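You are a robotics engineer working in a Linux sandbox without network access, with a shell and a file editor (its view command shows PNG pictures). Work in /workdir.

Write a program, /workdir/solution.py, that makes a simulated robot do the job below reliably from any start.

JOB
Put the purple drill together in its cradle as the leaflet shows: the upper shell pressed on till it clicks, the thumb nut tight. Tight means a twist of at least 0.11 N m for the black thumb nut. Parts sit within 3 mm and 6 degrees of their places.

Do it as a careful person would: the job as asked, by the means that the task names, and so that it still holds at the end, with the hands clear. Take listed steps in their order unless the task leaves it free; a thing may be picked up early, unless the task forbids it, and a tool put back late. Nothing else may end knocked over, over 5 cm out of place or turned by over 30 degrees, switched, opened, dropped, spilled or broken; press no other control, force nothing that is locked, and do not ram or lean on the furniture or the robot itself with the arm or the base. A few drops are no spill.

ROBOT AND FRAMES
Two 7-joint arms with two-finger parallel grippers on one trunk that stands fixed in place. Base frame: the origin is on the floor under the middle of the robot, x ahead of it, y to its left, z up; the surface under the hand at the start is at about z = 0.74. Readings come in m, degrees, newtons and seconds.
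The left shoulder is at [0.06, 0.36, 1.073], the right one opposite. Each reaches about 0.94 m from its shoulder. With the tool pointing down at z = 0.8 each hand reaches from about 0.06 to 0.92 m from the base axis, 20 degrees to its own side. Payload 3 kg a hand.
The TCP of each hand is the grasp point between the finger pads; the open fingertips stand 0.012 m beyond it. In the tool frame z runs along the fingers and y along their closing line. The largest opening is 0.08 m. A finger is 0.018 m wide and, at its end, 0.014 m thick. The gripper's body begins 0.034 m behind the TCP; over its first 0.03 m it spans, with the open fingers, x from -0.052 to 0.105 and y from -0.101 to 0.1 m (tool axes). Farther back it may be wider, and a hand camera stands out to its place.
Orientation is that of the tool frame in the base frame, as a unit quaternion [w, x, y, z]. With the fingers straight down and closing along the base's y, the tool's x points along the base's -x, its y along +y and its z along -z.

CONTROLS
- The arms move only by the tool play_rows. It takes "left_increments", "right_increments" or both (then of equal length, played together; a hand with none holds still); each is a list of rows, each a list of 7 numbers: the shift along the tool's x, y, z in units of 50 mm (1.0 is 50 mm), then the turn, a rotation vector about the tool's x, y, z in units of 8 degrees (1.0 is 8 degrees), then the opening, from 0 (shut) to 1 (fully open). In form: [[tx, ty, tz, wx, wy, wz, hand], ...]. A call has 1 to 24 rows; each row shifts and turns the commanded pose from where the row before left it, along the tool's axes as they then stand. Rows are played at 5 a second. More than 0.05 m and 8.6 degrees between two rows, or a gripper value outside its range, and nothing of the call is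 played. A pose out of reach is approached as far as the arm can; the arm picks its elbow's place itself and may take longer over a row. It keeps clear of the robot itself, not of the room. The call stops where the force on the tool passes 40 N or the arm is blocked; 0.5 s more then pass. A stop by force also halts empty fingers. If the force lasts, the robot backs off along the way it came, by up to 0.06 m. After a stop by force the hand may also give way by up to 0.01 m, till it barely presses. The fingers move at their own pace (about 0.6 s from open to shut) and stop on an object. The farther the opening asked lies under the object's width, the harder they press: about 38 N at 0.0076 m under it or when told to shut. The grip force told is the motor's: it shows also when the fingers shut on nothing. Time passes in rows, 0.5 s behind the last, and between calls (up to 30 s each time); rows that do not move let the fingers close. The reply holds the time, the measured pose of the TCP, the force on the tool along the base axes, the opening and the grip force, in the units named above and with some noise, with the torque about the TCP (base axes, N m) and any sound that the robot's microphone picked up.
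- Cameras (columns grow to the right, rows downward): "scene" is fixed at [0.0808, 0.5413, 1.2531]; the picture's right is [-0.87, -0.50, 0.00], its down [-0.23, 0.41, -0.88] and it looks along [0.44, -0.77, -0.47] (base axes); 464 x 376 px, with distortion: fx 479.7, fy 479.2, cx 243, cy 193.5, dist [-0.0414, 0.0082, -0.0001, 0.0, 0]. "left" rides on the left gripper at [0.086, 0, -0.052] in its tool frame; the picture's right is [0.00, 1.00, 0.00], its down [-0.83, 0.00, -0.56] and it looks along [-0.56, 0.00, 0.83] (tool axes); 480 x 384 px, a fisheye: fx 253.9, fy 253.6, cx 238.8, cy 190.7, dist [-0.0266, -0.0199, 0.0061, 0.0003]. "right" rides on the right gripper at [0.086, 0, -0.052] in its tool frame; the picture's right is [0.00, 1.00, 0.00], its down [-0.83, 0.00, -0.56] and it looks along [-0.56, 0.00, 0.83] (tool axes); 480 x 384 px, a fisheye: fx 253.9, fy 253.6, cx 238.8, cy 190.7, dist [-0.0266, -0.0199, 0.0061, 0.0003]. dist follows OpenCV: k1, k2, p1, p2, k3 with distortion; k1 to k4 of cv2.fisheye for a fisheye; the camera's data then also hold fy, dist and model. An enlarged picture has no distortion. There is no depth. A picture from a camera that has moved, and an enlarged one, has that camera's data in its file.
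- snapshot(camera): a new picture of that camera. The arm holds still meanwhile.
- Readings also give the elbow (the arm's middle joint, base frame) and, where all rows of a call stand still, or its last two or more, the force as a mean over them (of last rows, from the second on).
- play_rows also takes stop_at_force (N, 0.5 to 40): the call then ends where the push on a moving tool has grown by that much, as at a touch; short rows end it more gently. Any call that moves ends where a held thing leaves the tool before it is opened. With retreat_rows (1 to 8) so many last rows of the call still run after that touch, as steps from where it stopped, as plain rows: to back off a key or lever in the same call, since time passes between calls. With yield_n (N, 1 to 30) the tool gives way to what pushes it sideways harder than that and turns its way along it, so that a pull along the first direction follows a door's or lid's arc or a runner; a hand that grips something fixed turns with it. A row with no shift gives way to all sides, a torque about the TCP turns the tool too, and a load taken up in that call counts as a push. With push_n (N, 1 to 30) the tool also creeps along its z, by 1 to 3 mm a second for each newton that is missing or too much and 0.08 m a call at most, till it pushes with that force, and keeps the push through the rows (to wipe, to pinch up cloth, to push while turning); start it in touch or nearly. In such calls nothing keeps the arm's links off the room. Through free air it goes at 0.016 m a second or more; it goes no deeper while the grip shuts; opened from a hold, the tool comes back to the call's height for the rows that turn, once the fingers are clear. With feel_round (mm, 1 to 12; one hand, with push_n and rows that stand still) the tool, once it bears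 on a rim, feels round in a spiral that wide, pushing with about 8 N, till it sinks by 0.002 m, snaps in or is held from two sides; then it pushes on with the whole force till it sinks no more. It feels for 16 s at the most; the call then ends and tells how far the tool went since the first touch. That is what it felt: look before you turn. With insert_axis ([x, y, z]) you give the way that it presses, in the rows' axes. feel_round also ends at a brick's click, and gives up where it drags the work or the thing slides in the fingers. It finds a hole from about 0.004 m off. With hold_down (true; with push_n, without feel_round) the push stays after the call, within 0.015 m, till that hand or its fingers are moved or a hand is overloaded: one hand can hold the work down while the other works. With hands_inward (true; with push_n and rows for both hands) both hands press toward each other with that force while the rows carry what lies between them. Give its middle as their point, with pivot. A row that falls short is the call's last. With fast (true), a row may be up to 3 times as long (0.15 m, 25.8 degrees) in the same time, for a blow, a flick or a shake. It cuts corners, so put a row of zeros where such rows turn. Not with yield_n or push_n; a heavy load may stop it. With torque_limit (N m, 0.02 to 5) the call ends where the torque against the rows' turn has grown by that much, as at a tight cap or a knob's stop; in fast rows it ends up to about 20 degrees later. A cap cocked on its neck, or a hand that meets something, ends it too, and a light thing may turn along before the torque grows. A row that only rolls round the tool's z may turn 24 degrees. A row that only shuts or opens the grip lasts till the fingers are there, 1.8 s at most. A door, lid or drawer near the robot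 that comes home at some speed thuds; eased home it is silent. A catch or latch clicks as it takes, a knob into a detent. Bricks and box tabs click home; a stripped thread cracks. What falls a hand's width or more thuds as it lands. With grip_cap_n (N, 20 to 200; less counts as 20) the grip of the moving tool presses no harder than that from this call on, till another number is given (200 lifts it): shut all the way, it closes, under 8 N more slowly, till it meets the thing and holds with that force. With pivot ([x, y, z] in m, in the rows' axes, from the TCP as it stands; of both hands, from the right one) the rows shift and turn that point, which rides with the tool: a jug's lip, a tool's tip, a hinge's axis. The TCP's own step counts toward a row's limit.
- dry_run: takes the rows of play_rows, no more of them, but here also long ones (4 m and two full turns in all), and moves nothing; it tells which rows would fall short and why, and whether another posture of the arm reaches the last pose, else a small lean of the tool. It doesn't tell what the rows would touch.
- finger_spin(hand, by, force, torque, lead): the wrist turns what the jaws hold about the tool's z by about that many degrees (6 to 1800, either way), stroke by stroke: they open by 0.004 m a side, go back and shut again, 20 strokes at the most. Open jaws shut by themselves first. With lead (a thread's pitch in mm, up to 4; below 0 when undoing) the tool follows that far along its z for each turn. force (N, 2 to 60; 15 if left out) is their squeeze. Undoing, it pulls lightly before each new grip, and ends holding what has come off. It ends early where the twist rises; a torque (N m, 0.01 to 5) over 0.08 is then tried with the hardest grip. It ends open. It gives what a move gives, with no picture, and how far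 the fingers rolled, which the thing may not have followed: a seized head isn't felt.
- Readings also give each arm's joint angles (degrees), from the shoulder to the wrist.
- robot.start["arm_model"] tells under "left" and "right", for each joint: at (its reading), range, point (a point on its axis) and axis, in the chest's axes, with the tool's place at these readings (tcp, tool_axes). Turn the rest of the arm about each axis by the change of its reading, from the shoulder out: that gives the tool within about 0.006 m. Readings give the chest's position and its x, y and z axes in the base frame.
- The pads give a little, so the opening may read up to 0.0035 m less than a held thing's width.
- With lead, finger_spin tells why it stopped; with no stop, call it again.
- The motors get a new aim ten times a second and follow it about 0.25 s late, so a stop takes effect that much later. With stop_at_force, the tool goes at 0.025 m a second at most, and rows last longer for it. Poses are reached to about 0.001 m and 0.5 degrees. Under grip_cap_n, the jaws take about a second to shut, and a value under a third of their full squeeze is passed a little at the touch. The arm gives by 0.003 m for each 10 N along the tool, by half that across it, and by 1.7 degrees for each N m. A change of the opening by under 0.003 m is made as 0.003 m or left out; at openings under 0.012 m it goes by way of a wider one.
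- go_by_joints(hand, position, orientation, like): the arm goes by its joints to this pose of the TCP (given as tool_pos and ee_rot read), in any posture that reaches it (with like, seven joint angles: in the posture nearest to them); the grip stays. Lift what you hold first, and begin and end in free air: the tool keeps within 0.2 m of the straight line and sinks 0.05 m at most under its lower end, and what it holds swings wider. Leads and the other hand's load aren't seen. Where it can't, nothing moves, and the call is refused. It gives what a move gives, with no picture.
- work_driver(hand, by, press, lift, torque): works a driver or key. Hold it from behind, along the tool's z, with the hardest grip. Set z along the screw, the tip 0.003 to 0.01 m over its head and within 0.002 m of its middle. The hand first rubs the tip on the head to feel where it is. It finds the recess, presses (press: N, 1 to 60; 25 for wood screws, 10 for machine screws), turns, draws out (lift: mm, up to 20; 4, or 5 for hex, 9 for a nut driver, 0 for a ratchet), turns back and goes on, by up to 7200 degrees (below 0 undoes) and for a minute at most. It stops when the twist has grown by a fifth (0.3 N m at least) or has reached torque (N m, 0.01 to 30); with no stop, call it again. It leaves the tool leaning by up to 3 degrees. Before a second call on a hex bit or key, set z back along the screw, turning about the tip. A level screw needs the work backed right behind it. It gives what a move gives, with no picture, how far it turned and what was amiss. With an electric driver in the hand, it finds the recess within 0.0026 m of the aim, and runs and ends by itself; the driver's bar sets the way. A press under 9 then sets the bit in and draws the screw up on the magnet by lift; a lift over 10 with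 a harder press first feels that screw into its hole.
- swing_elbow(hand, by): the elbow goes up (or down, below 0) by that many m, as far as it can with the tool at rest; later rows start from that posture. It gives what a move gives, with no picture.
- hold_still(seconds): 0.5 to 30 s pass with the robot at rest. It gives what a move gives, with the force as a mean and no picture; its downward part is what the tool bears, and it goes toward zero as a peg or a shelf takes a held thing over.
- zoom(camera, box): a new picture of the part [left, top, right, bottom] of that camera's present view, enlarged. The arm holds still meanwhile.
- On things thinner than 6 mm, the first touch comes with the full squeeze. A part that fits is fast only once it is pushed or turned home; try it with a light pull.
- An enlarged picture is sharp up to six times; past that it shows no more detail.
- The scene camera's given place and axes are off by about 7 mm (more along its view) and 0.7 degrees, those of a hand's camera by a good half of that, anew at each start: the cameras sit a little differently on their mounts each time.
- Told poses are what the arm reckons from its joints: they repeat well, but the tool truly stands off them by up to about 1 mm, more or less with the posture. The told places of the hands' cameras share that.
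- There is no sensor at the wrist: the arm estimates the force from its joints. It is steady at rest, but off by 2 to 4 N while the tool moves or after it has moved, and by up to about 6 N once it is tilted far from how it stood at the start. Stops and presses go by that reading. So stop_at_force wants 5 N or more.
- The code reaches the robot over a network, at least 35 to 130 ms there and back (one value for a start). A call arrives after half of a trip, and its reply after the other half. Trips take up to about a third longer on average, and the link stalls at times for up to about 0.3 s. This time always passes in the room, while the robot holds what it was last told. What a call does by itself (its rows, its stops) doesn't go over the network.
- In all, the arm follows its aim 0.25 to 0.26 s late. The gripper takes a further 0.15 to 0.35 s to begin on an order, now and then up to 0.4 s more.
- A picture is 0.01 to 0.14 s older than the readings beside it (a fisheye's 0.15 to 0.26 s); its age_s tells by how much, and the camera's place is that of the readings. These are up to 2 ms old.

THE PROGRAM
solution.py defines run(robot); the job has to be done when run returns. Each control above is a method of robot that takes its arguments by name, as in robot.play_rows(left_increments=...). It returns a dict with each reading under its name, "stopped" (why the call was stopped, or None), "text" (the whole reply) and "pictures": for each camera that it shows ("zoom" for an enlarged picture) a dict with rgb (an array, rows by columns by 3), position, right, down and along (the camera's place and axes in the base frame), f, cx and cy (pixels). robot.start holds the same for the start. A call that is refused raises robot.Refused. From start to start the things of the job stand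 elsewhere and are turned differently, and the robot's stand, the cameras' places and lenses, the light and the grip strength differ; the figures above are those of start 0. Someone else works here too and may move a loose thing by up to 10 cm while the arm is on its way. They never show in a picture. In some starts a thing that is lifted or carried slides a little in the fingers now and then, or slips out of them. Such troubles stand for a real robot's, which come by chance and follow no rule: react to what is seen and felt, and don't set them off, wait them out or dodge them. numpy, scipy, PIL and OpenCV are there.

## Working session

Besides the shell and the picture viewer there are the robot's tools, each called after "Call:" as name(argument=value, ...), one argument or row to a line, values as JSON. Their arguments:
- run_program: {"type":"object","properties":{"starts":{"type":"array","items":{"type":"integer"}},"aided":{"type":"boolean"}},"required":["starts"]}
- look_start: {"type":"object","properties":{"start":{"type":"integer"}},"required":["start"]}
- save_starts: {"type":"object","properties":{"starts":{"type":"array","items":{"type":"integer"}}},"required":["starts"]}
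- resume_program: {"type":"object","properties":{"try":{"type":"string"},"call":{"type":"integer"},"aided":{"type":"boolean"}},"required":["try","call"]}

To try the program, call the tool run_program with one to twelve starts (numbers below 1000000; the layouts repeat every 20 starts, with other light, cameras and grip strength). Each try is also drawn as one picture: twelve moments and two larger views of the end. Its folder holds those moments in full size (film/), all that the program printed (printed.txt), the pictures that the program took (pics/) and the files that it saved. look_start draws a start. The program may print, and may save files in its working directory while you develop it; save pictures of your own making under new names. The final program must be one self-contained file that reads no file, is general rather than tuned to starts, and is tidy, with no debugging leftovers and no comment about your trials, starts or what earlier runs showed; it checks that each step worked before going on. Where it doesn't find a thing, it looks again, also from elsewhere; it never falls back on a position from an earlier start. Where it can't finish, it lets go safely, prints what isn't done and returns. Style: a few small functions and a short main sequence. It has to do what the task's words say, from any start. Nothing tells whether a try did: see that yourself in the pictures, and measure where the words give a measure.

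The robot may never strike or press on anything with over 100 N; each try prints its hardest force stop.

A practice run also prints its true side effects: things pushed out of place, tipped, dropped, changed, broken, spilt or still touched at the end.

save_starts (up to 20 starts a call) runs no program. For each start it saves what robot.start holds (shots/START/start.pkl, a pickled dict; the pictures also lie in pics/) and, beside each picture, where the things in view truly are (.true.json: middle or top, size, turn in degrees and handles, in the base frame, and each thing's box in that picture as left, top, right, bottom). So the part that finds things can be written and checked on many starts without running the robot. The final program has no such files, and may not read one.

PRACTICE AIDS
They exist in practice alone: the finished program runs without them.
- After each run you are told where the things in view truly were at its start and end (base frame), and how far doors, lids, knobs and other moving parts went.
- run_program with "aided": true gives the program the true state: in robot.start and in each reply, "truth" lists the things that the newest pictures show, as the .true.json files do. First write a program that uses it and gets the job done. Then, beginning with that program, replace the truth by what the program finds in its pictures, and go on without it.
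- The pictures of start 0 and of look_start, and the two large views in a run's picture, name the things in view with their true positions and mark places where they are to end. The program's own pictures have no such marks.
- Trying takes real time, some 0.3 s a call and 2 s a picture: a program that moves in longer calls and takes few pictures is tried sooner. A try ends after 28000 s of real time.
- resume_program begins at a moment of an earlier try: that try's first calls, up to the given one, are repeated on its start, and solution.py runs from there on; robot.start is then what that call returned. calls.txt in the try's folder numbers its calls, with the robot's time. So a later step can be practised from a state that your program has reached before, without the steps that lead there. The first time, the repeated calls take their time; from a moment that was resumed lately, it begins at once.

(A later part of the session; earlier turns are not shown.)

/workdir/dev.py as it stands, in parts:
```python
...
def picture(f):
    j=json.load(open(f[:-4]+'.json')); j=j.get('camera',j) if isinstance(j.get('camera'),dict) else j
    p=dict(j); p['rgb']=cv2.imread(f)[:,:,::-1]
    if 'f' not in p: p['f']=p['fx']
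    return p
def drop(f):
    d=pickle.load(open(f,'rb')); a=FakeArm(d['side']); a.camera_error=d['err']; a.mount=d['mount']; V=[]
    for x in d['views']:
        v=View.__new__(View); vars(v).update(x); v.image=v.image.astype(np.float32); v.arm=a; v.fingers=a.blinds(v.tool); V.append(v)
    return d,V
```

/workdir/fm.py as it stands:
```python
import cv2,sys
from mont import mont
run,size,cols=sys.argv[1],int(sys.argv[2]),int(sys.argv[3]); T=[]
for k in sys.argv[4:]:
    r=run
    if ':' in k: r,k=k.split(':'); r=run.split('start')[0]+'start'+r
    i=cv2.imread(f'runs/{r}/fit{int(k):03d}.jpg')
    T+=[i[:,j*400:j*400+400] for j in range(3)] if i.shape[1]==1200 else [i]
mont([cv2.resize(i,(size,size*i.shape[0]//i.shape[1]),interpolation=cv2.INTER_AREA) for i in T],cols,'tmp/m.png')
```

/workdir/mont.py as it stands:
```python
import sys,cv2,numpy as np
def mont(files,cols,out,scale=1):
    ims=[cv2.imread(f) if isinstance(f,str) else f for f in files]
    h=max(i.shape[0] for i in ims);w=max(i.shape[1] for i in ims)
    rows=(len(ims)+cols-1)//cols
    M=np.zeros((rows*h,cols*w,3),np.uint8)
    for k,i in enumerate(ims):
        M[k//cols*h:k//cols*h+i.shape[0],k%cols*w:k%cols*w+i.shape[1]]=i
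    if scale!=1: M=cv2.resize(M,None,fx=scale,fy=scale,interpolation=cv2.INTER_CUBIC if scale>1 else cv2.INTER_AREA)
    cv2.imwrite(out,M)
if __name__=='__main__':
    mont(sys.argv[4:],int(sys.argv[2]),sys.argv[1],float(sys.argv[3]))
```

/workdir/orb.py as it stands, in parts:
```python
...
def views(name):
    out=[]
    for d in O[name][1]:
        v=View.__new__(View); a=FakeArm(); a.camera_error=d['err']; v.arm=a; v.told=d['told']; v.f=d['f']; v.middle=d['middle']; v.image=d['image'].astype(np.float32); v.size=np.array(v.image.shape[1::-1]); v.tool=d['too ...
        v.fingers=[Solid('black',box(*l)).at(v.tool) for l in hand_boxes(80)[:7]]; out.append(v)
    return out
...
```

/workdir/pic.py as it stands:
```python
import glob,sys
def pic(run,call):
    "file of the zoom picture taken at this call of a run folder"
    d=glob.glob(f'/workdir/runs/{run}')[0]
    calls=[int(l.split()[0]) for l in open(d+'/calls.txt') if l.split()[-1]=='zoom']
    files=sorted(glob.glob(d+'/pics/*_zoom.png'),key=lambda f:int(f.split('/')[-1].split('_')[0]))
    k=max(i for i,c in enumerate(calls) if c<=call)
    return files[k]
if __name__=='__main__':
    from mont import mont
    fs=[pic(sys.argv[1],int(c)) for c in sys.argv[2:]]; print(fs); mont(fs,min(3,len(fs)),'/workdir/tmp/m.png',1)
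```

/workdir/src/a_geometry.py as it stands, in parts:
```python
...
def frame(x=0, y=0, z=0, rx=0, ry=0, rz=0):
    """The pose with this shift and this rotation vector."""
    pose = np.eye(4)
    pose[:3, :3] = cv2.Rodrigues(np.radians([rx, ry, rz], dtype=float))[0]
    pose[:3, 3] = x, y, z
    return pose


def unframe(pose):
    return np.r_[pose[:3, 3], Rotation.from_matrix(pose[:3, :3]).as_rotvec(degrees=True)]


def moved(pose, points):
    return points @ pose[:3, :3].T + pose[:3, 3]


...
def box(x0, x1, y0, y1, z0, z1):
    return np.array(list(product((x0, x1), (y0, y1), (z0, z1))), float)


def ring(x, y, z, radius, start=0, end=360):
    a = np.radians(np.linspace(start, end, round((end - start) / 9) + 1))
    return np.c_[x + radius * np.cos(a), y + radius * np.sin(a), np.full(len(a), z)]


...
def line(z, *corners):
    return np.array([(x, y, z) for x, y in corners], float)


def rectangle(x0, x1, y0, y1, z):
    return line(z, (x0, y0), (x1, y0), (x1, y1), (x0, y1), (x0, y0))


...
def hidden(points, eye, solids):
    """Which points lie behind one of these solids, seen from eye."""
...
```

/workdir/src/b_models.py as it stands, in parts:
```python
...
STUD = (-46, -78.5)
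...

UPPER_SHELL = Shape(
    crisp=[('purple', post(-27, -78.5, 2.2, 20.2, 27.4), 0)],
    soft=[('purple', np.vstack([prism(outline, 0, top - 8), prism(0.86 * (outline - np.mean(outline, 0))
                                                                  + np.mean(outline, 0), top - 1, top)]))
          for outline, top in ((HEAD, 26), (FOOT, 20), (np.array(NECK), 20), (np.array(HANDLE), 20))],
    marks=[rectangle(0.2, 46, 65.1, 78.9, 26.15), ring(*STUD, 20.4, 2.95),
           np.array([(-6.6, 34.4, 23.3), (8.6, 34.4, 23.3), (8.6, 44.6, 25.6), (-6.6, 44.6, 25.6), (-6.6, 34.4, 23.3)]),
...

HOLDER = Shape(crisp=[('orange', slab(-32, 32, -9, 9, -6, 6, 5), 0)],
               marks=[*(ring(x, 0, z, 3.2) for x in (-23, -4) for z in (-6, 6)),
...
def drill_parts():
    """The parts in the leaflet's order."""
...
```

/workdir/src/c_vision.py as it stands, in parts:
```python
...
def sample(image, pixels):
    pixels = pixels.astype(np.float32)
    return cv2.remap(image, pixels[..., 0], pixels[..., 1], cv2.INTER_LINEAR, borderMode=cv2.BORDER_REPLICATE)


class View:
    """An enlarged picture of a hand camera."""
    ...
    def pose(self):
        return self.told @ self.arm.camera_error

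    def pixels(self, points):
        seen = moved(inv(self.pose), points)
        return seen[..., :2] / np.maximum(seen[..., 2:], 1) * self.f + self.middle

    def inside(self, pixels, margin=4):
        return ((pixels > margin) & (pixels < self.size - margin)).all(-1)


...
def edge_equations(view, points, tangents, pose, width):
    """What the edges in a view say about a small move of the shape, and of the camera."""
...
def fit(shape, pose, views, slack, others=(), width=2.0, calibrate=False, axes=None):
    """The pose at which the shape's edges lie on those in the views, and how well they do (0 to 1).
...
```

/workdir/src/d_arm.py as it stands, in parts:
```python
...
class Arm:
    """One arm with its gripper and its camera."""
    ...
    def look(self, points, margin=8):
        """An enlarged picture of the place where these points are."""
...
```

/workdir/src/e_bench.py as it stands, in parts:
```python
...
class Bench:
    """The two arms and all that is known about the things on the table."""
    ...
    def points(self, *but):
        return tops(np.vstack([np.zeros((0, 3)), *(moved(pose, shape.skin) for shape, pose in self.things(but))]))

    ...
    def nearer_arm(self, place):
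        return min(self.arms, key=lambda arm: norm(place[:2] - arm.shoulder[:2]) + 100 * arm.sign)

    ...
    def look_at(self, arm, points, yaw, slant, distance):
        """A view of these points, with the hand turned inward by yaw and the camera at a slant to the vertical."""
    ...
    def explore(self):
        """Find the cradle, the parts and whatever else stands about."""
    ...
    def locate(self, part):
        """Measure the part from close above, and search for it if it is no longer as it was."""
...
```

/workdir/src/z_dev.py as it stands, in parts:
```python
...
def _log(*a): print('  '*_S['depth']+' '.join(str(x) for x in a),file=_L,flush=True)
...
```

View /workdir/tmp/m.png

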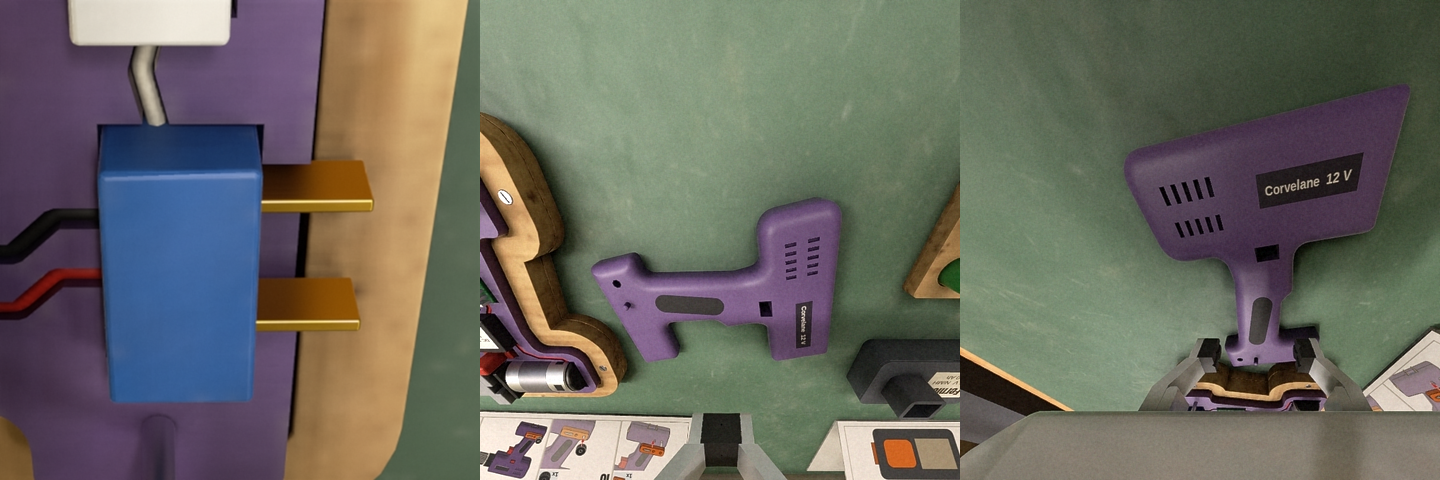

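```bash
cd /workdir && grep -h "LOWER_SHELL moved" runs/025*/log.txt runs/024*/log.txt | sed 's/^ *//; s/  */ /g' | awk '{printf "%s ; ", $0; if (NR%2==0) print ""}' | sed 's/LOWER_SHELL moved//g' | cut -c1-170; grep -h "^ *cal " runs/025*/log.txt; for s in 2 5 13 16; do awk '/place upper shell/{on=1} on&&/UPPER_SHELL moved|held vs|plan |sight/{print} /press_shut/{on=0}' runs/025_start$s/log.txt | sed 's/^ *//; s/  */ /g' | cut -c1-130; echo; done
```

```text
#43 fit1  [-1.3 2. -1.6 -0.1 -0. -2. ] merit 0.79 ; #43 fit2  [-1.8 0.5 -0.1 -0. 0. -2. ] merit 0.86 ; 
#43 fit3  [ 0.4 -2. 1.8 0. -0.1 -2. ] merit 0.80 ; #43 fit4  [ 3. 0.8 -0.3 -0.1 -0.1 -1.9] merit 0.81 ; 
#43 fit5  [-0.6 -0.1 -0.6 0. -0. 0. ] merit 0.21 ; #182 fit14  [ 0. 0. 0. 0. 0. -0.] merit 0.00 ; 
#290 fit24  [ 0.2 -0.4 0. 0. -0. 0. ] merit 0.75 ; #332 fit30  [ 0.3 -1. 0.1 0. -0. 0.3] merit 0.70 ; 
#543 fit48  [ 0.2 -1. -0. 0. -0. 0.3] merit 0.76 ; #584 fit54  [ 0.3 -1. 0.1 -0. -0. 0.3] merit 0.65 ; 
#776 fit74  [ 0.1 -0.9 0.1 0. 0. 0.2] merit 0.59 ; #819 fit80  [ 0.3 -0.9 0.2 0. 0. 0.3] merit 0.66 ; 
#864 fit86  [ 0. 0. 0. 0. 0. -0.] merit 0.00 ; #973 fit98  [-0.3 -0.1 -0.1 0. -0. 0.1] merit 0.35 ; 
#1014 fit104  [ 1.1 0.1 -0.2 0. 0. -0. ] merit 0.69 ; #43 fit1  [-5.6 1.6 -8.7 -0. -0. -2.2] merit 0.88 ; 
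#43 fit2  [ 3.4 -2.5 -6.4 -0.1 -0.1 -2. ] merit 0.85 ; #43 fit3  [ 3.4 3.7 -8.2 0. -0.1 -1.9] merit 0.79 ; 
#269 fit20  [-0.3 0.1 0.1 0. 0. 0. ] merit 0.73 ; #316 fit26  [-0.1 -0.2 0. 0. 0. -0. ] merit 0.79 ; 
#358 fit32  [-0. -0.3 -0. -0. 0. -0. ] merit 0.74 ; #402 fit38  [-0.1 -0. 0.1 -0. -0. -0. ] merit 0.74 ; 
#536 fit51  [ 0. -0.5 0.1 0. -0. 0. ] merit 0.68 ; #573 fit57  [ 0.2 -0.1 0.1 -0. 0. 0. ] merit 0.69 ; 
#664 fit67  [ 0.6 -0. -0.1 -0. -0. 0. ] merit 0.72 ; #698 fit73  [-0. 0. -0. -0. 0. 0.] merit 0.00 ; 
#755 fit80  [ 0. -0. 0. 0. -0. 0.] merit 0.00 ; #978 fit105  [-0.1 0.3 0.2 -0. 0. -0.1] merit 0.47 ; 
#43 fit1  [-2.5 3.1 -0.4 -0. -0. -2. ] merit 0.89 ; #43 fit2  [ 2.5 -0.8 -0.9 -0. 0. -1.9] merit 0.91 ; 
#43 fit3  [ 1.7 2.2 -2.2 0. -0. -1.9] merit 0.84 ; #149 fit8  [-0. -0.3 0. 0. 0. -0. ] merit 0.71 ; 
#230 fit16  [-0.1 0.3 0.1 0. -0. 0.2] merit 0.78 ; #332 fit26  [-0.2 0.2 0. 0. -0. 0.2] merit 0.70 ; 
#366 fit32  [-0.6 0.6 -0.1 -0. 0. 0.3] merit 0.77 ; #406 fit38  [-0.3 0. 0.3 -0. -0. 0.3] merit 0.70 ; 
#691 fit64  [-0.2 0.4 0.3 -0. 0. 0.2] merit 0.65 ; #734 fit70  [-0. 0.4 0.1 0. 0. 0.2] merit 0.76 ; 
#772 fit76  [ 0. 0. -0. 0. -0. -0.] merit 0.00 ; #820 fit83  [ 0. 0. -0. 0. -0. -0.] merit 0.00 ; 
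#961 fit98  [-0.2 0.7 0. -0. 0. -0.1] merit 0.49 ; #43 fit1  [ 0.3 -4. -12.4 -0. -0. -1.4] merit 0.83 ; 
#43 fit2  [ 2.3 4.3 -10.7 -0. -0.1 -1.3] merit 0.77 ; #191 fit11  [ 0. 0. 0. -0. 0. -0.] merit 0.00 ; 
#239 fit17  [-0.5 -0.1 0.1 0. -0. 0. ] merit 0.71 ; #285 fit23  [-0.5 0.5 0.2 -0. 0. -0.3] merit 0.64 ; 
#444 fit39  [-0.8 0.5 -0.1 -0. 0. -0.2] merit 0.70 ; #537 fit49  [-0.4 0.5 0.1 -0. 0. -0.3] merit 0.67 ; 
#591 fit56  [-0.2 0.9 0.1 -0. -0. -0.1] merit 0.67 ; #630 fit62  [-0.1 0.7 -0.1 -0. -0. -0.2] merit 0.66 ; 
#718 fit72  [ 0. 0. 0. 0. -0. 0.] merit 0.00 ; #43 fit1  [ 1.6 0.4 0.7 -0. -0. -2.2] merit 0.84 ; 
#43 fit2  [ 3. 0.9 2.1 0.1 -0. -1.5] merit 0.59 ; #219 fit12  [-0.1 0.5 -0. -0. 0. -0. ] merit 0.77 ; 
#43 fit1  [ 3. 1.3 4.3 0.1 0. -0.4] merit 0.62 ; #43 fit2  [ 0.7 -0.3 4.9 -0. -0.1 -2.3] merit 0.79 ; 
#252 fit16  [-0.2 0. 0.1 0. 0. 0. ] merit 0.66 ; #43 fit1  [ 0.7 -0.9 -3.7 0.1 0. -2. ] merit 0.86 ; 
#43 fit2  [ 4.1 1.6 -0.8 0.1 0. -2. ] merit 0.78 ; #217 fit15  [-0. -0.1 0. 0. -0. -0. ] merit 0.68 ; 
#43 fit1  [-4.2 2.1 -4.5 -0. 0. -2.1] merit 0.86 ; #43 fit2  [ 2.1 -0.3 -2.5 -0. -0.1 -2.3] merit 0.84 ; 
#292 fit18  [-0. 0. 0. 0. 0. 0.] merit 0.00 ; 
cal left [0.96, 1.63, -7.28, -0.1, 0.77, 0.11] [620.45, -102.58, 779.24, -0.18, 0.15, -89.17]
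cal right [-0.27, -2.96, -0.29, 0.28, -0.21, -0.08] [620.97, -103.28, 778.12, 0.08, 0.02, -89.93]
cal left [4.2, -2.3, -1.94, -0.42, 0.05, 0.03] [670.03, -3.33, 779.01, -0.07, 0.04, -90.25]
cal right [3.66, 0.12, -8.46, 0.29, -0.51, 0.03] [670.42, -2.46, 778.39, -0.0, 0.03, -90.18]
cal left [0.95, 0.42, -1.35, -0.35, 0.5, -0.81] [620.76, -2.86, 779.47, 0.12, -0.08, -89.78]
cal right [-0.71, -1.72, -2.51, 0.13, -0.02, 0.0] [620.91, -2.42, 778.72, 0.13, -0.06, -89.97]
cal left [1.94, 1.63, -4.49, -0.12, 0.05, 0.09] [669.87, 47.6, 779.21, -0.05, 0.08, -90.37]
cal right [-0.54, -1.19, -13.75, -0.07, -0.25, 0.79] [670.44, 47.45, 778.85, -0.05, 0.09, -90.17]
plan right cost 2 pitch 0 roll 0 w 44 open 56 lift 0 seat goal [620.9 -2.4 778.7 0.1 -0.1 -90. ]
#757 sight72 [ 0.1 -0.6 0.1 -0. 0. -0. ] [0.73, 0.73, 0.73, 0.73, 0.69, 0.69, 0.45] err [ 1. -0.5 -0.6] yaw 0.7 tilt 0
#763 fit73 UPPER_SHELL moved [ 0.4 0.2 0.2 -0.4 -0. -0.3] merit 0.66
#763 fit74 UPPER_SHELL moved [ 0. -0.1 0.3 -0.2 -0.4 0. ] merit 0.68
held vs plan [ 0.4 0.2 0.2 -0.4 -0. -0.3] opening 42.8 err [ 1.2 0.6 -45. ] yaw -0.6 tilt 0

plan left cost 8 pitch 0 roll 0 w 44 open 56 lift 0 seat goal [669.9 47.6 779.2 -0.1 0.1 -90.4]
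#651 sight64 [-0.1 -0.1 0.2 -0. 0. -0.1] [0.69, 0.69, 0.69, 0.69, 0.65, 0.41, 0.39] err [-1.1 -0.1 -0.4] yaw -0.6 tilt 0
#667 fit65 UPPER_SHELL moved [-0.3 -0.1 0.2 0.2 -0. -0.2] merit 0.68
#667 fit66 UPPER_SHELL moved [ 0.1 -0. 0.3 0. -0.3 -0.1] merit 0.68
plan left cost 11 pitch 0 roll 0 w 44 open 56 lift 0 seat goal [669.9 47.6 779.2 -0.1 0.1 -90.4]
#702 sight68 [ 0. -0.1 0.1 -0. 0. -0. ] [0.72, 0.72, 0.72, 0.72, 0.42, 0.69, 0.43] err [-2.5 -1.7 -0.4] yaw 1.1 tilt 0
#710 fit69 UPPER_SHELL moved [ 0.3 -0.2 0.2 0. 0. -0.8] merit 0.58
#710 fit70 UPPER_SHELL moved [-0. -0.2 0.7 -0.1 0. -0.4] merit 0.65
held vs plan [ 0.3 -0.2 0.2 0. 0. -0.8] opening 42.9 err [-2.7 -1.1 -0.7] yaw 0.2 tilt 0

plan right cost 1 pitch 0 roll 0 w 44 open 56 lift 0 seat goal [ 621. -103.3 778.1 0.1 0. -89.9]
#847 sight82 [ 0.1 -0.3 -0. -0. -0. 0. ] [0.71, 0.71, 0.71, 0.71, 0.71, 0.71, 0.54] err [ 0.4 -0.8 -1.3] yaw -1.1 tilt 0
#855 fit83 UPPER_SHELL moved [-0. -0. 0.2 -0.3 0.2 0.5] merit 0.61
#855 fit84 UPPER_SHELL moved [-0.1 -0.1 -0.1 -0.2 0.3 0. ] merit 0.63
held vs plan [-0. -0. 0.2 -0.3 0.2 0.5] opening 42.7 err [ 0.2 -0.9 -45.3] yaw -0.8 tilt 0

plan left cost 7 pitch 0 roll 0 w 44 open 56 lift 0 seat goal [670. -3.3 779. -0.1 0. -90.3]
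#684 sight69 [-0.3 -0.1 0.1 -0. 0. 0. ] [0.67, 0.67, 0.67, 0.67, 0.67, 0.39, 0.37] err [-0.9 -0.1 -0.8] yaw -0.0 tilt 0
#690 fit70 UPPER_SHELL moved [ 0.4 0.4 0.4 -0.2 0.1 -0.4] merit 0.57
#690 fit71 UPPER_SHELL moved [ 0. -0.2 0.7 -0.3 -0.7 -0.1] merit 0.61
held vs plan [ 0.4 0.4 0.4 -0.2 0.1 -0.4] opening 42.8 err [ 0.8 -1.1 -43.6] yaw -0.4 tilt 0
```

```bash
cd /workdir && python fm.py 025_start2 480 3 73 16:70 13:83
```

```text
(no output)
```

View /workdir/tmp/m.png

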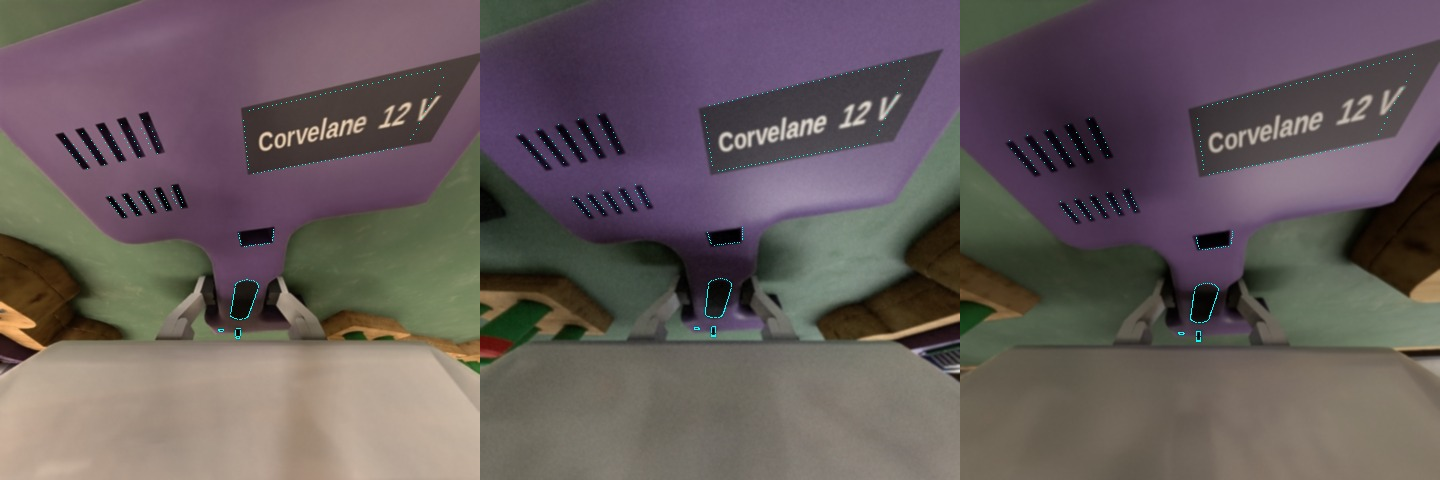

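```bash
cd /workdir && cat > rp.py <<'E'
"offline replay helpers"
from dev import *
import __main__, glob, json
from pic import pic
class _R: pass
def bench_at(run,call):
    fs=sorted(glob.glob(f'/workdir/runs/{run}/state*.pkl')); f=([x for x in fs if int(x[-8:-4])<=call] or fs[:1])[-1]
    st=pickle.load(open(f,'rb')); b=Bench.__new__(Bench); vars(b).update(st['b']); b.parts=drill_parts(); b.arms=[]
    for p,v in zip(b.parts,st['parts']): vars(p).update({k:x for k,x in v.items() if k in('pose','upset','seated')})
    for v in st['arms']:
        a=Arm.__new__(Arm); vars(a).update(v); a.load=None; b.arms.append(a)
    return b
def view_at(b,run,call,side,opening=None):
    arm=[a for a in b.arms if a.side[0]==side[0]][0]
    if opening is not None: arm.opening=opening
    return View(arm,picture(pic(run,call)))
E
cat runs/025_start5/pics/745_zoom.json; sed -n '690,712p' runs/025_start5/calls.txt
```

```text
{"position": [0.5789, 0.2549, 0.9309], "right": [0.0024, 1.0, -0.0027], "down": [0.7649, -0.0001, 0.6441], "along": [0.6441, -0.0036, -0.7649], "f": 217.7, "cx": 245.4, "cy": 352.5, "age_s": 0.203}690 1008.0 s hold_still
691 1008.1 s zoom
692 1013.8 s play_rows
693 1019.2 s play_rows
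694 1020.4 s play_rows
695 1021.3 s swing_elbow
696 1022.4 s hold_still
697 1022.5 s zoom
698 1027.1 s play_rows
699 1028.5 s play_rows
700 1029.4 s swing_elbow
701 1030.5 s hold_still
702 1030.6 s zoom
703 1031.6 s play_rows
704 1032.4 s play_rows
705 1033.2 s play_rows
706 1035.2 s play_rows
707 1036.0 s play_rows
708 1037.7 s play_rows
709 1038.8 s hold_still
710 1038.9 s zoom
711 1040.0 s play_rows
712 1041.0 s play_rows
```

```bash
cd /workdir && cat > t24.py <<'E'
from rp import *
S=UPPER_SHELL
src=open('src/b_models.py').read()
i=src.index('UPPER_SHELL = '); j=src.index('HOLDER = ')
exec(src[i:j].replace('UPPER_SHELL','NL').replace("rectangle(0.2, 46, 65.1, 78.9, 26.15), ",""))
def rect(v,pose,z,x0,x1,y0,y1,k=8):
    g=np.dstack([*np.meshgrid(np.arange(x0,x1,1/k),np.arange(y1,y0,-1/k))]); g=np.insert(g,2,z,axis=2)
    im=np.clip(sample(v.image,v.pixels(moved(pose,g)))*1.5,0,255).astype(np.uint8)[:,:,::-1].copy()
    for x in range(-100,100,10):
        cv2.line(im,(int((x-x0)*k),0),(int((x-x0)*k),8),(0,255,255)); cv2.line(im,(0,int((y1-x)*k)),(8,int((y1-x)*k)),(0,255,255))
    P=NL.points[np.abs(NL.points[:,2]-z)<1]
    for p in P:
        u=int((p[0]-x0)*k),int((y1-p[1])*k)
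        if 0<=u[0]<im.shape[1] and 0<=u[1]<im.shape[0]: im[u[1],u[0]]=(255,255,0)
    return im
T=[]
for run,call,side,guess in (('025_start5',697,'l',(678.4,252.4,739.9,0,0,12.2)),('025_start5',702,'l',(678.4,252.4,739.9,0,0,12.2)),('025_start5',710,'l',(678.4,252.4,739.9,0,0,12.2)),
   ('025_start13',847,'r',(531.7,78.3,739.2,0,0,-93.1)),('025_start13',855,'r',(531.7,78.3,739.2,0,0,-93.1))):
    b=bench_at(run,call); v=view_at(b,run,call,side,44)
    p,m=fit(NL,frame(*guess),[v],(3,3,3,1,1,3),(),2.5); print(unframe(p).round(2),round(m,2),moved(inv(p),v.pose[:3,3]).round(1))
    T.append(rect(v,p,26.1,-60,62,55,88))
cv2.imwrite('tmp/m.png',np.vstack(T))
E
OMP_NUM_THREADS=1 python t24.py
```

```text
[ 6.7858e+02  2.5257e+02  7.4147e+02  2.9000e-01 -1.1000e-01  1.2060e+01] 0.76 [ -1.4  -0.4 243. ]
[ 6.7856e+02  2.5308e+02  7.4157e+02 -5.0000e-02 -2.1000e-01  1.1960e+01] 0.75 [  0.4  65.9 116.2]
[ 6.7793e+02  2.5152e+02  7.3965e+02 -6.1000e-01  8.6000e-01  1.1060e+01] 0.78 [-0.9 67.3 72.4]
[ 5.3055e+02  7.8770e+01  7.3816e+02 -2.0000e-01  6.3000e-01 -9.2980e+01] 0.78 [ -1.4  68.3 112.2]
[ 5.3103e+02  7.8370e+01  7.3927e+02  2.8000e-01  6.2000e-01 -9.2900e+01] 0.72 [-0.7 67.6 65.7]
```

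View /workdir/tmp/m.png

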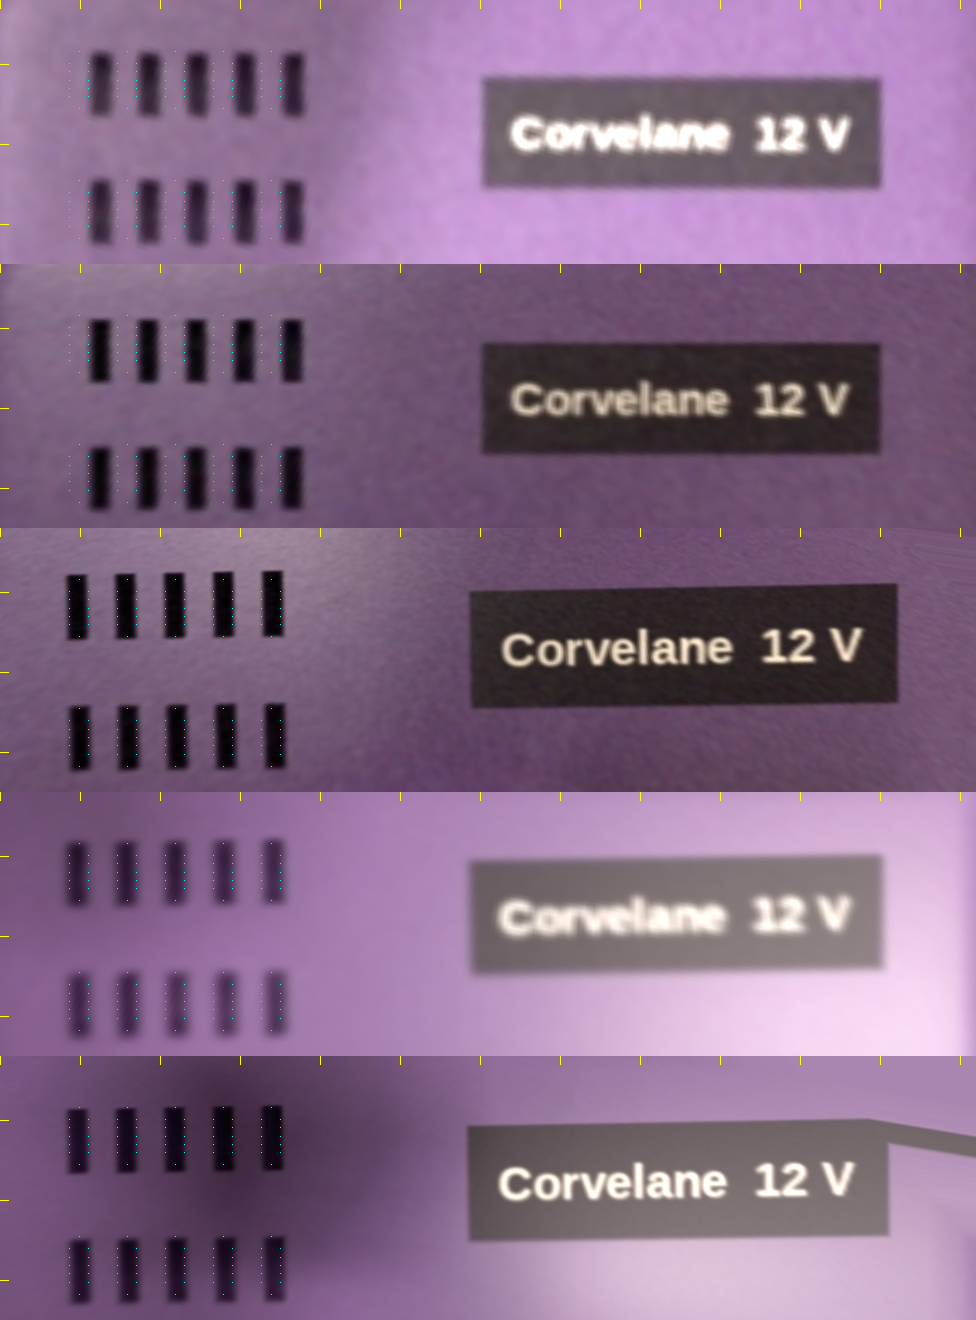

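```bash
cd /workdir && cat > tmp/meas.py <<'E'
def _dump(name,views,**k):
    _pk.dump(dict(views=[{a:(np.float16(b) if a=='image' else b) for a,b in vars(v).items() if a not in('arm','fingers')} for v in views],
       side=views[0].arm.side,err=views[0].arm.camera_error,mount=views[0].arm.mount,**k),open(name,'wb'))
def _resume(robot):
    b=Bench(robot); b.explore(); part=b.parts[7]; b.locate(part); arm=b.nearer_arm(part.pose[:3,3])
    spots=[box(-55,-18,55,85,26,26),box(-3,52,62,82,26,26),box(-10,12,30,48,24,24),box(-30,2,-56,6,20,20),box(-52,-22,-85,-72,20,27)]
    V=[]
    for yaw,slant in ((180,0),(170,30),(100,0),(80,35),(0,5),(-10,35),(-55,25)):
        try: V.append(b.look_at(arm,moved(part.pose,part.shape.skin),yaw,slant,190))
        except Mishap as e: _log(e); continue
        V+=[arm.look(moved(part.pose,s),4) for s in spots]
    _dump('shell.pkl',V,pose=part.pose)
E
./mk tmp/meas.py; cat opt.py | head -30
```

```text
from orb import *
import dev,sys
dev.skin=lambda s:s
M={
'gearbox':(dict(rf=.8,rb=22,xb=-16.5,r0=0.3,b0=-30.5,b1=-26.5,rr=22.2,rn=11,c0=-6.5,c1=15.5,rc=21.5,s0=19.5,s1=51.5,rs=19,n0=18.5,n1=11.3,xn=68.5,nm=16.5,sl=5),lambda p:Shape(crisp=[
    ('grey', box(-68.5, -62.5, -22, -p.sl, -22, 22), p.rf), ('grey', box(-68.5, -62.5, p.sl, 22, -22, 22), p.rf),
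    ('grey', box(-62.5, -56.5, -22, 22, -22, 22), p.rf), ('grey', rod(-56.5, p.xb, p.rb), p.r0),
    ('grey', rod(p.b0, p.b1, p.rr), 0), ('grey', rod(p.xb, p.c0, p.rn), 0), ('black', rod(p.c0, p.c1, p.rc), 0),
    ('black', rod(p.s0, p.s1, p.rs), 0), ('grey', np.vstack([rod(p.s1, 60, p.n0, p.nm),rod(60,p.xn,p.nm,p.n1)]), 0)])),
'motor':(dict(x0=-35.6,r0=16.3,e0=.5,x1=-31.6,r1=18,e1=.5,b0=-15,b1=11.1,rb=18.15,rf=.8,xp=35.1,rp=3.9,ep=.3,m0=-28,m1=-20.9,mw=4),lambda p:Shape(crisp=[
    ('black', rod(p.x0, p.x1, p.r0), p.e0), ('grey', rod(p.x1, 24, p.r1), p.e1), ('grey', rod(p.b0, p.b1, p.rb), 0),
    ('black', box(24, 28, -18, 18, -18, 18), p.rf), ('yellow', rod(28, p.xp, p.rp), p.ep)],marks=[rectangle(p.m0, p.m1, -p.mw, p.mw, 18.1)])),
'trigger switch':(dict(r=1,x=39,y0=-8.2,y1=13.1,z=6.4,rb=1,lx=10,ly=11,lz=12),lambda p:Shape(crisp=[('black', box(-14, 14, -16, 16, -12, 12), p.r), ('red', box(13, p.x, p.y0, p.y1, -p.z, p.z), p.rb)],marks=[rectangle(-p.lx, p.lx, -p.ly, p.ly, p.lz)])),
'direction slider':(dict(x=7,y=4.5,z=27,r=1.5,X=12,Y=4.5,Z=5,R=1,sx=25,sy=20,sz=-5,sr=4,se=.5),lambda p:Shape([('red', box(-p.x, p.x, -p.y, p.y, -27, p.z), p.r), ('red', box(-p.X, p.X, -p.Y, p.Y, -p.Z, p.Z), p.R),('wood', slab(-p.sx, p.sx, -p.sy, p.sy, -29, p.sz, p.sr), p.se)])),
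'speed board':(dict(x=11,y=20,z=3,r=1,fx=10,p=4.5,t=1,fr=.3),lambda p:Shape(crisp=[('green', box(-p.x, p.x, -p.y, p.y, -11, p.z), p.r),*[('grey', box(-p.fx, p.fx, p.p * k - p.t, p.p * k + p.t, 2.8, 11), p.fr) for k in range(-4, 5)]])),
'work light':(dict(x=8,y=9,z=10,r=1,X=18,Y=5,Z=4.5,R=1.5),lambda p:Shape(crisp=[('grey', box(-p.x, p.x, -p.y, p.y, -p.z, p.z), p.r), ('yellow', box(7, p.X, -p.Y, p.Y, -p.Z, p.Z), p.R)])),
'contact block':(dict(x=19,y=10,z=11,r=1,X=10,t=.8,Y=25,Z=5),lambda p:Shape(crisp=[('blue', box(-p.x, p.x, -p.y, p.y, -p.z, p.z), p.r),*[('yellow', box(x - p.t, x + p.t, -p.Y, -10, -p.Z, p.Z), 0) for x in (-p.X, p.X)]])),
'bit holder':(dict(x=32,y=9,z=6,c=5,r=.3,h0=-23,h1=-4,rh=3.2,s0=4,s1=20,sw=2.3),lambda p:Shape(crisp=[('orange', slab(-p.x, p.x, -p.y, p.y, -p.z, p.z, p.c), p.r)],marks=[ring(p.h0, 0, p.z, p.rh), ring(p.h1, 0, p.z, p.rh), line(p.z, (p.s1, -p.sw), (p.s0, -p.sw), (p.s0, p.sw), (p.s1, p.sw))])),
'thumb nut':(dict(r=11.05,z0=-3.5,z1=9,e=.3,rh=3.65,rt=10.8),lambda p:Shape(crisp=[('black', np.vstack([post(0, 0, p.r, p.z0, p.z1-1),ring(0,0,p.z1,p.rt)]), 0), ('black', post(0, 0, 5.5, -9, p.z0), 0)],marks=[ring(0, 0, p.z1, p.rh)])),
'upper shell':(dict(px=-27,py=-78.5,pz=27.4,pr=2.3,l0=0.2,l1=46,m0=65.2,m1=79,lz=26.15,hz=20.3,hr=3.1,z0=22.8,z1=25.4,ax=-8.5,ay=-4.3,bx=-20.4,by=-46.3,gz=20.2,gr=8.35,vx=-51.3,vw=2.4,vp=6,v0=62,v1=77.6,vh=3.6,vz=26.1),lambda p:Shape(crisp=[('purple', post(p.px, p.py, p.pr, 20.2, p.pz), 0)],
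    marks=[rectangle(p.l0, p.l1, p.m0, p.m1, p.lz), ring(*STUD, p.hz, p.hr),
           np.array([(-6.6, 34.4, p.z0), (8.6, 34.4, p.z0), (8.6, 44.6, p.z1), (-6.6, 44.6, p.z1), (-6.6, 34.4, p.z0)]),
           np.vstack([ring(p.ax, p.ay, p.gz, p.gr, -16, 164), ring(p.bx, p.by, p.gz, p.gr, 164, 344),ring(p.ax, p.ay, p.gz, p.gr, -16, -7)[:1]]),
           *[rectangle(p.vx+k*p.vp, p.vx+k*p.vp+p.vw, y - p.vh, y + p.vh, p.vz) for k in range(5) for y in (p.v0, p.v1)]])),
}
K=2.5
from types import SimpleNamespace as NS
def cost(sh,V,P,ot):
    c=n=0
    for v,p in zip(V,P):
```

Call:
run_program(
  starts=[13,7],
)

```text
start 13: the program ran to its end; ended at 278 s after 229 calls; force stops 0; side effects: none; picture: runs/026_start13/film.png
truly, at the start (base frame, m): drill motor middle [0.759, 0.023, 0.758], turned 71.0 degrees; drill gearbox middle [0.664, -0.354, 0.762], turned -108.0 degrees; trigger switch middle [0.436, -0.106, 0.752], turned 12.0 degrees; speed control board middle [0.486, -0.371, 0.751], turned 126.0 degrees; contact block middle [0.708, -0.241, 0.751], turned 45.0 degrees; work light middle [0.732, -0.517, 0.75], turned 43.0 degrees; direction slider middle [0.529, -0.272, 0.769], turned -86.0 degrees; bit holder middle [0.575, -0.478, 0.746], turned 10.0 degrees; upper drill shell middle [0.531, 0.079, 0.755], turned -92.0 degrees; black thumb nut middle [0.762, -0.321, 0.749], turned 36.0 degrees; battery cell middle [0.592, 0.293, 0.766], turned 90.0 degrees; battery cover middle [0.705, 0.32, 0.776], turned -90.0 degrees; slider stand middle [0.529, -0.272, 0.752], turned -86.0 degrees; battery cell middle [0.538, 0.293, 0.766], turned 90.0 degrees; battery cell middle [0.592, 0.347, 0.766], turned 90.0 degrees; cell stand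 middle [0.565, 0.32, 0.748], turned -90.0 degrees
truly, at the end (base frame, m): drill motor middle [0.759, 0.023, 0.758], turned 71.0 degrees; drill gearbox middle [0.664, -0.354, 0.762], turned -108.0 degrees; trigger switch middle [0.436, -0.106, 0.752], turned 12.0 degrees; speed control board middle [0.486, -0.371, 0.751], turned 126.0 degrees; contact block middle [0.708, -0.241, 0.751], turned 45.0 degrees; work light middle [0.732, -0.517, 0.75], turned 43.0 degrees; direction slider middle [0.529, -0.272, 0.769], turned -86.0 degrees; bit holder middle [0.575, -0.478, 0.746], turned 10.0 degrees; upper drill shell middle [0.531, 0.079, 0.755], turned -92.0 degrees; black thumb nut middle [0.762, -0.321, 0.749], turned 36.0 degrees; lower drill shell middle [0.621, -0.103, 0.79], turned -90.0 degrees; battery cell middle [0.538, 0.293, 0.766], turned 90.0 degrees; battery cell middle [0.592, 0.293, 0.766], turned 90.0 degrees; cell stand middle [0.565, 0.32, 0.748], turned -90.0 degrees; battery cell middle [0.538, 0.347, 0.766], turned 90.0 degrees; battery cell middle [0.592, 0.347, 0.766], turned 90.0 degrees

start 7: the program ran to its end; ended at 301 s after 232 calls; force stops 0; side effects: none; picture: runs/026_start7/film.png
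truly, at the start (base frame, m): drill motor middle [0.656, -0.071, 0.758], turned 132.0 degrees; drill gearbox middle [0.739, -0.27, 0.762], turned -90.0 degrees; trigger switch middle [0.661, -0.209, 0.752], turned -4.0 degrees; speed control board middle [0.658, 0.22, 0.751], turned -105.0 degrees; contact block middle [0.631, -0.344, 0.751], turned -44.0 degrees; work light middle [0.761, -0.107, 0.75], turned 69.0 degrees; direction slider middle [0.522, -0.02, 0.769], turned -89.0 degrees; bit holder middle [0.364, -0.055, 0.746], turned -65.0 degrees; upper drill shell middle [0.479, 0.319, 0.755], turned -173.0 degrees; black thumb nut middle [0.453, -0.156, 0.749], turned 25.0 degrees; lower drill shell middle [0.62, 0.097, 0.79], turned -90.0 degrees; slider stand middle [0.522, -0.02, 0.752], turned -89.0 degrees
truly, at the end (base frame, m): drill motor middle [0.656, -0.071, 0.758], turned 132.0 degrees; drill gearbox middle [0.739, -0.27, 0.762], turned -90.0 degrees; trigger switch middle [0.661, -0.209, 0.752], turned -4.0 degrees; speed control board middle [0.658, 0.22, 0.751], turned -105.0 degrees; contact block middle [0.631, -0.344, 0.751], turned -44.0 degrees; work light middle [0.761, -0.107, 0.75], turned 69.0 degrees; direction slider middle [0.522, -0.02, 0.769], turned -89.0 degrees; bit holder middle [0.364, -0.055, 0.746], turned -65.0 degrees; upper drill shell middle [0.479, 0.319, 0.755], turned -173.0 degrees; black thumb nut middle [0.453, -0.156, 0.749], turned 25.0 degrees; battery cell middle [0.538, 0.493, 0.766], turned 90.0 degrees; battery cell middle [0.592, 0.493, 0.766], turned 90.0 degrees; cell stand middle [0.565, 0.52, 0.748], turned -90.0 degrees; battery cell middle [0.538, 0.547, 0.766], turned 90.0 degrees; battery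 cell middle [0.592, 0.547, 0.766], turned 90.0 degrees; lower drill shell middle [0.62, 0.097, 0.79], turned -90.0 degrees
```

```bash
cd /workdir && cat > t25.py <<'E'
from rp import *
from types import SimpleNamespace as NS
P0=dict(px=-27,py=-78.5,pr=2.2,pz=27.4,hz=20.4,hr=2.95,l0=0.3,l1=50,m0=64.5,m1=78.3,lz=26.15,z0=23.3,z1=25.6,sw=7.6,sh=5.1,ax=-8.4,ay=-4.3,bx=-20.4,by=-46.4,gz=20.2,gr=8.35,vx=-48.8,vw=2.6,vp=6,v0=61.5,v1=77.5,vh=3.8,vz=26.1,sy=39.5)
def marks(p):
    return dict(label=[rectangle(p.l0,p.l1,p.m0,p.m1,p.lz)],hole=[ring(*STUD,p.hz,p.hr)],peg=[ring(p.px,p.py,p.pz,p.pr)],
      slot=[np.array([(1-p.sw,p.sy-p.sh,p.z0),(1+p.sw,p.sy-p.sh,p.z0),(1+p.sw,p.sy+p.sh,p.z1),(1-p.sw,p.sy+p.sh,p.z1),(1-p.sw,p.sy-p.sh,p.z0)])],
      inlay=[np.vstack([ring(p.ax,p.ay,p.gz,p.gr,-16,164),ring(p.bx,p.by,p.gz,p.gr,164,344),ring(p.ax,p.ay,p.gz,p.gr,-16,-7)[:1]])],
      vents=[rectangle(p.vx+k*p.vp,p.vx+k*p.vp+p.vw,y-p.vh,y+p.vh,p.vz) for k in range(5) for y in(p.v0,p.v1)])
N={}
def pts(v):
    p=NS(**dict(zip(P0,v))); out=[];T=[];L=[]
    for name,ms in marks(p).items():
        for i,m in enumerate(ms):
            for j,(a,b) in enumerate(zip(m,m[1:])):
                n=N.setdefault((name,i,j),max(1,int(norm(b-a)/1.0))); mg=0.15 if n>1 else 0
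                for t in mg+(1-2*mg)*(np.arange(n)+.5)/n: out.append(a+(b-a)*t); T.append((b-a)/norm(b-a)); L.append(name)
    return np.array(out),np.array(T),np.array(L)
S=[]
for s in (13,7):
    d,V=drop(f'runs/026_start{s}/shell.pkl')
    for k in range(0,len(V),6): S.append((s,V[k:k+6],d['pose']))
v=np.array(list(P0.values()),float); nv=len(v)
G={13:np.zeros(6),7:np.zeros(6)}; x=np.zeros((len(S),6))
for it,w in enumerate([1.5,1.2,1,.8,.6,.4,.3,.25,.2,.2]):
    P,T,L=pts(v); dP=[(pts(v+1e-3*np.eye(nv)[i])[0]-P)/1e-3 for i in range(nv)]
    n=nv+12+6*len(S); H=np.zeros((n,n)); g=np.zeros(n); res={}
    for k,(s,VV,p0) in enumerate(S):
        pose=p0@frame(*G[s])@frame(*x[k]); gi=nv+6*(s==7); xi=nv+12+6*k
        for view in VV[1:]:
            W=moved(pose,P); ok=view.inside(view.pixels(W),8)&~hidden(W,view.pose[:3,3],view.fingers)
            if ok.sum()<10: continue
            rows,off,mer=edge_equations(view,P[ok],T[ok],pose,w)
            J=np.zeros((ok.sum(),n)); J[:,gi:gi+6]=J[:,xi:xi+6]=rows[:,:6]
            for i in range(nv): J[:,i]=(rows[:,:3]*dP[i][ok]).sum(1)
            sc=np.median(norm(rows[:,:3],axis=1)); wt=mer/(0.4*sc)**2
            H+=J.T@(J*wt[:,None]); g+=J.T@(wt*off)
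            for nm in set(L[ok]): m=L[ok]==nm; res.setdefault(nm,[]).append((mer[m].mean(),np.sqrt((mer[m]*(off[m]/sc)**2).sum()/(mer[m].sum()+1e-9))))
        pr=1/np.array([.5,.5,.5,.1,.1,.1])**2; H[xi:xi+6,xi:xi+6]+=np.diag(pr); g[xi:xi+6]-=pr*x[k]
    for s in G:
        gi=nv+6*(s==7); pr=1/np.array([5,5,.02,.15,.15,5])**2; H[gi:gi+6,gi:gi+6]+=np.diag(pr); g[gi:gi+6]-=pr*G[s]
    H[:nv,:nv]+=np.eye(nv)/4; g[:nv]-=(v-np.array(list(P0.values())))/4
    st=np.linalg.solve(H,g); v+=st[:nv]; G[13]+=st[nv:nv+6]; G[7]+=st[nv+6:nv+12]; x+=st[nv+12:].reshape(-1,6)
print({k:round(float(a),2) for k,a in zip(P0,v)}); print({k:np.round(np.mean(r,0),2).tolist() for k,r in res.items()}); print({s:G[s].round(2).tolist() for s in G}); print(x.std(0).round(2))
T=[]
for k in (0,1,10):
    s,VV,p0=S[k]; pose=p0@frame(*G[s])@frame(*x[k])
    for view in VV[1:]:
        im=np.clip(view.image*1.3,0,255).astype(np.uint8)[:,:,::-1].copy()
        for u in np.round(view.pixels(moved(pose,P))).astype(int): cv2.circle(im,tuple(int(c) for c in u),1,(255,255,0),-1)
        T.append(cv2.resize(im,(300,300),interpolation=cv2.INTER_AREA))
mont(T,5,'tmp/m.png')
E
OMP_NUM_THREADS=1 python t25.py
```

```text
{'px': -27.0, 'py': -78.48, 'pr': 2.47, 'pz': 28.19, 'hz': 21.15, 'hr': 3.36, 'l0': -0.02, 'l1': 50.06, 'm0': 64.44, 'm1': 78.55, 'lz': 27.2, 'z0': 23.77, 'z1': 26.82, 'sw': 7.65, 'sh': 5.16, 'ax': -8.51, 'ay': -4.54, 'bx': -20.5, 'by': -46.49, 'gz': 21.17, 'gr': 8.54, 'vx': -46.45, 'vw': 3.48, 'vp': 6.0, 'v0': 61.38, 'v1': 77.64, 'vh': 2.33, 'vz': 27.03, 'sy': 39.49}
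{np.str_('vents'): [0.51, 0.04], np.str_('label'): [0.84, 0.05], np.str_('slot'): [0.95, 0.03], np.str_('inlay'): [0.91, 0.03], np.str_('peg'): [0.5, 0.09], np.str_('hole'): [0.89, 0.07]}
{13: [-0.94, -0.19, 0.0, 0.07, 0.05, 1.0], 7: [-0.98, 0.25, -0.0, 0.04, 0.07, 1.09]}
[0.1  0.19 0.13 0.05 0.03 0.02]
```

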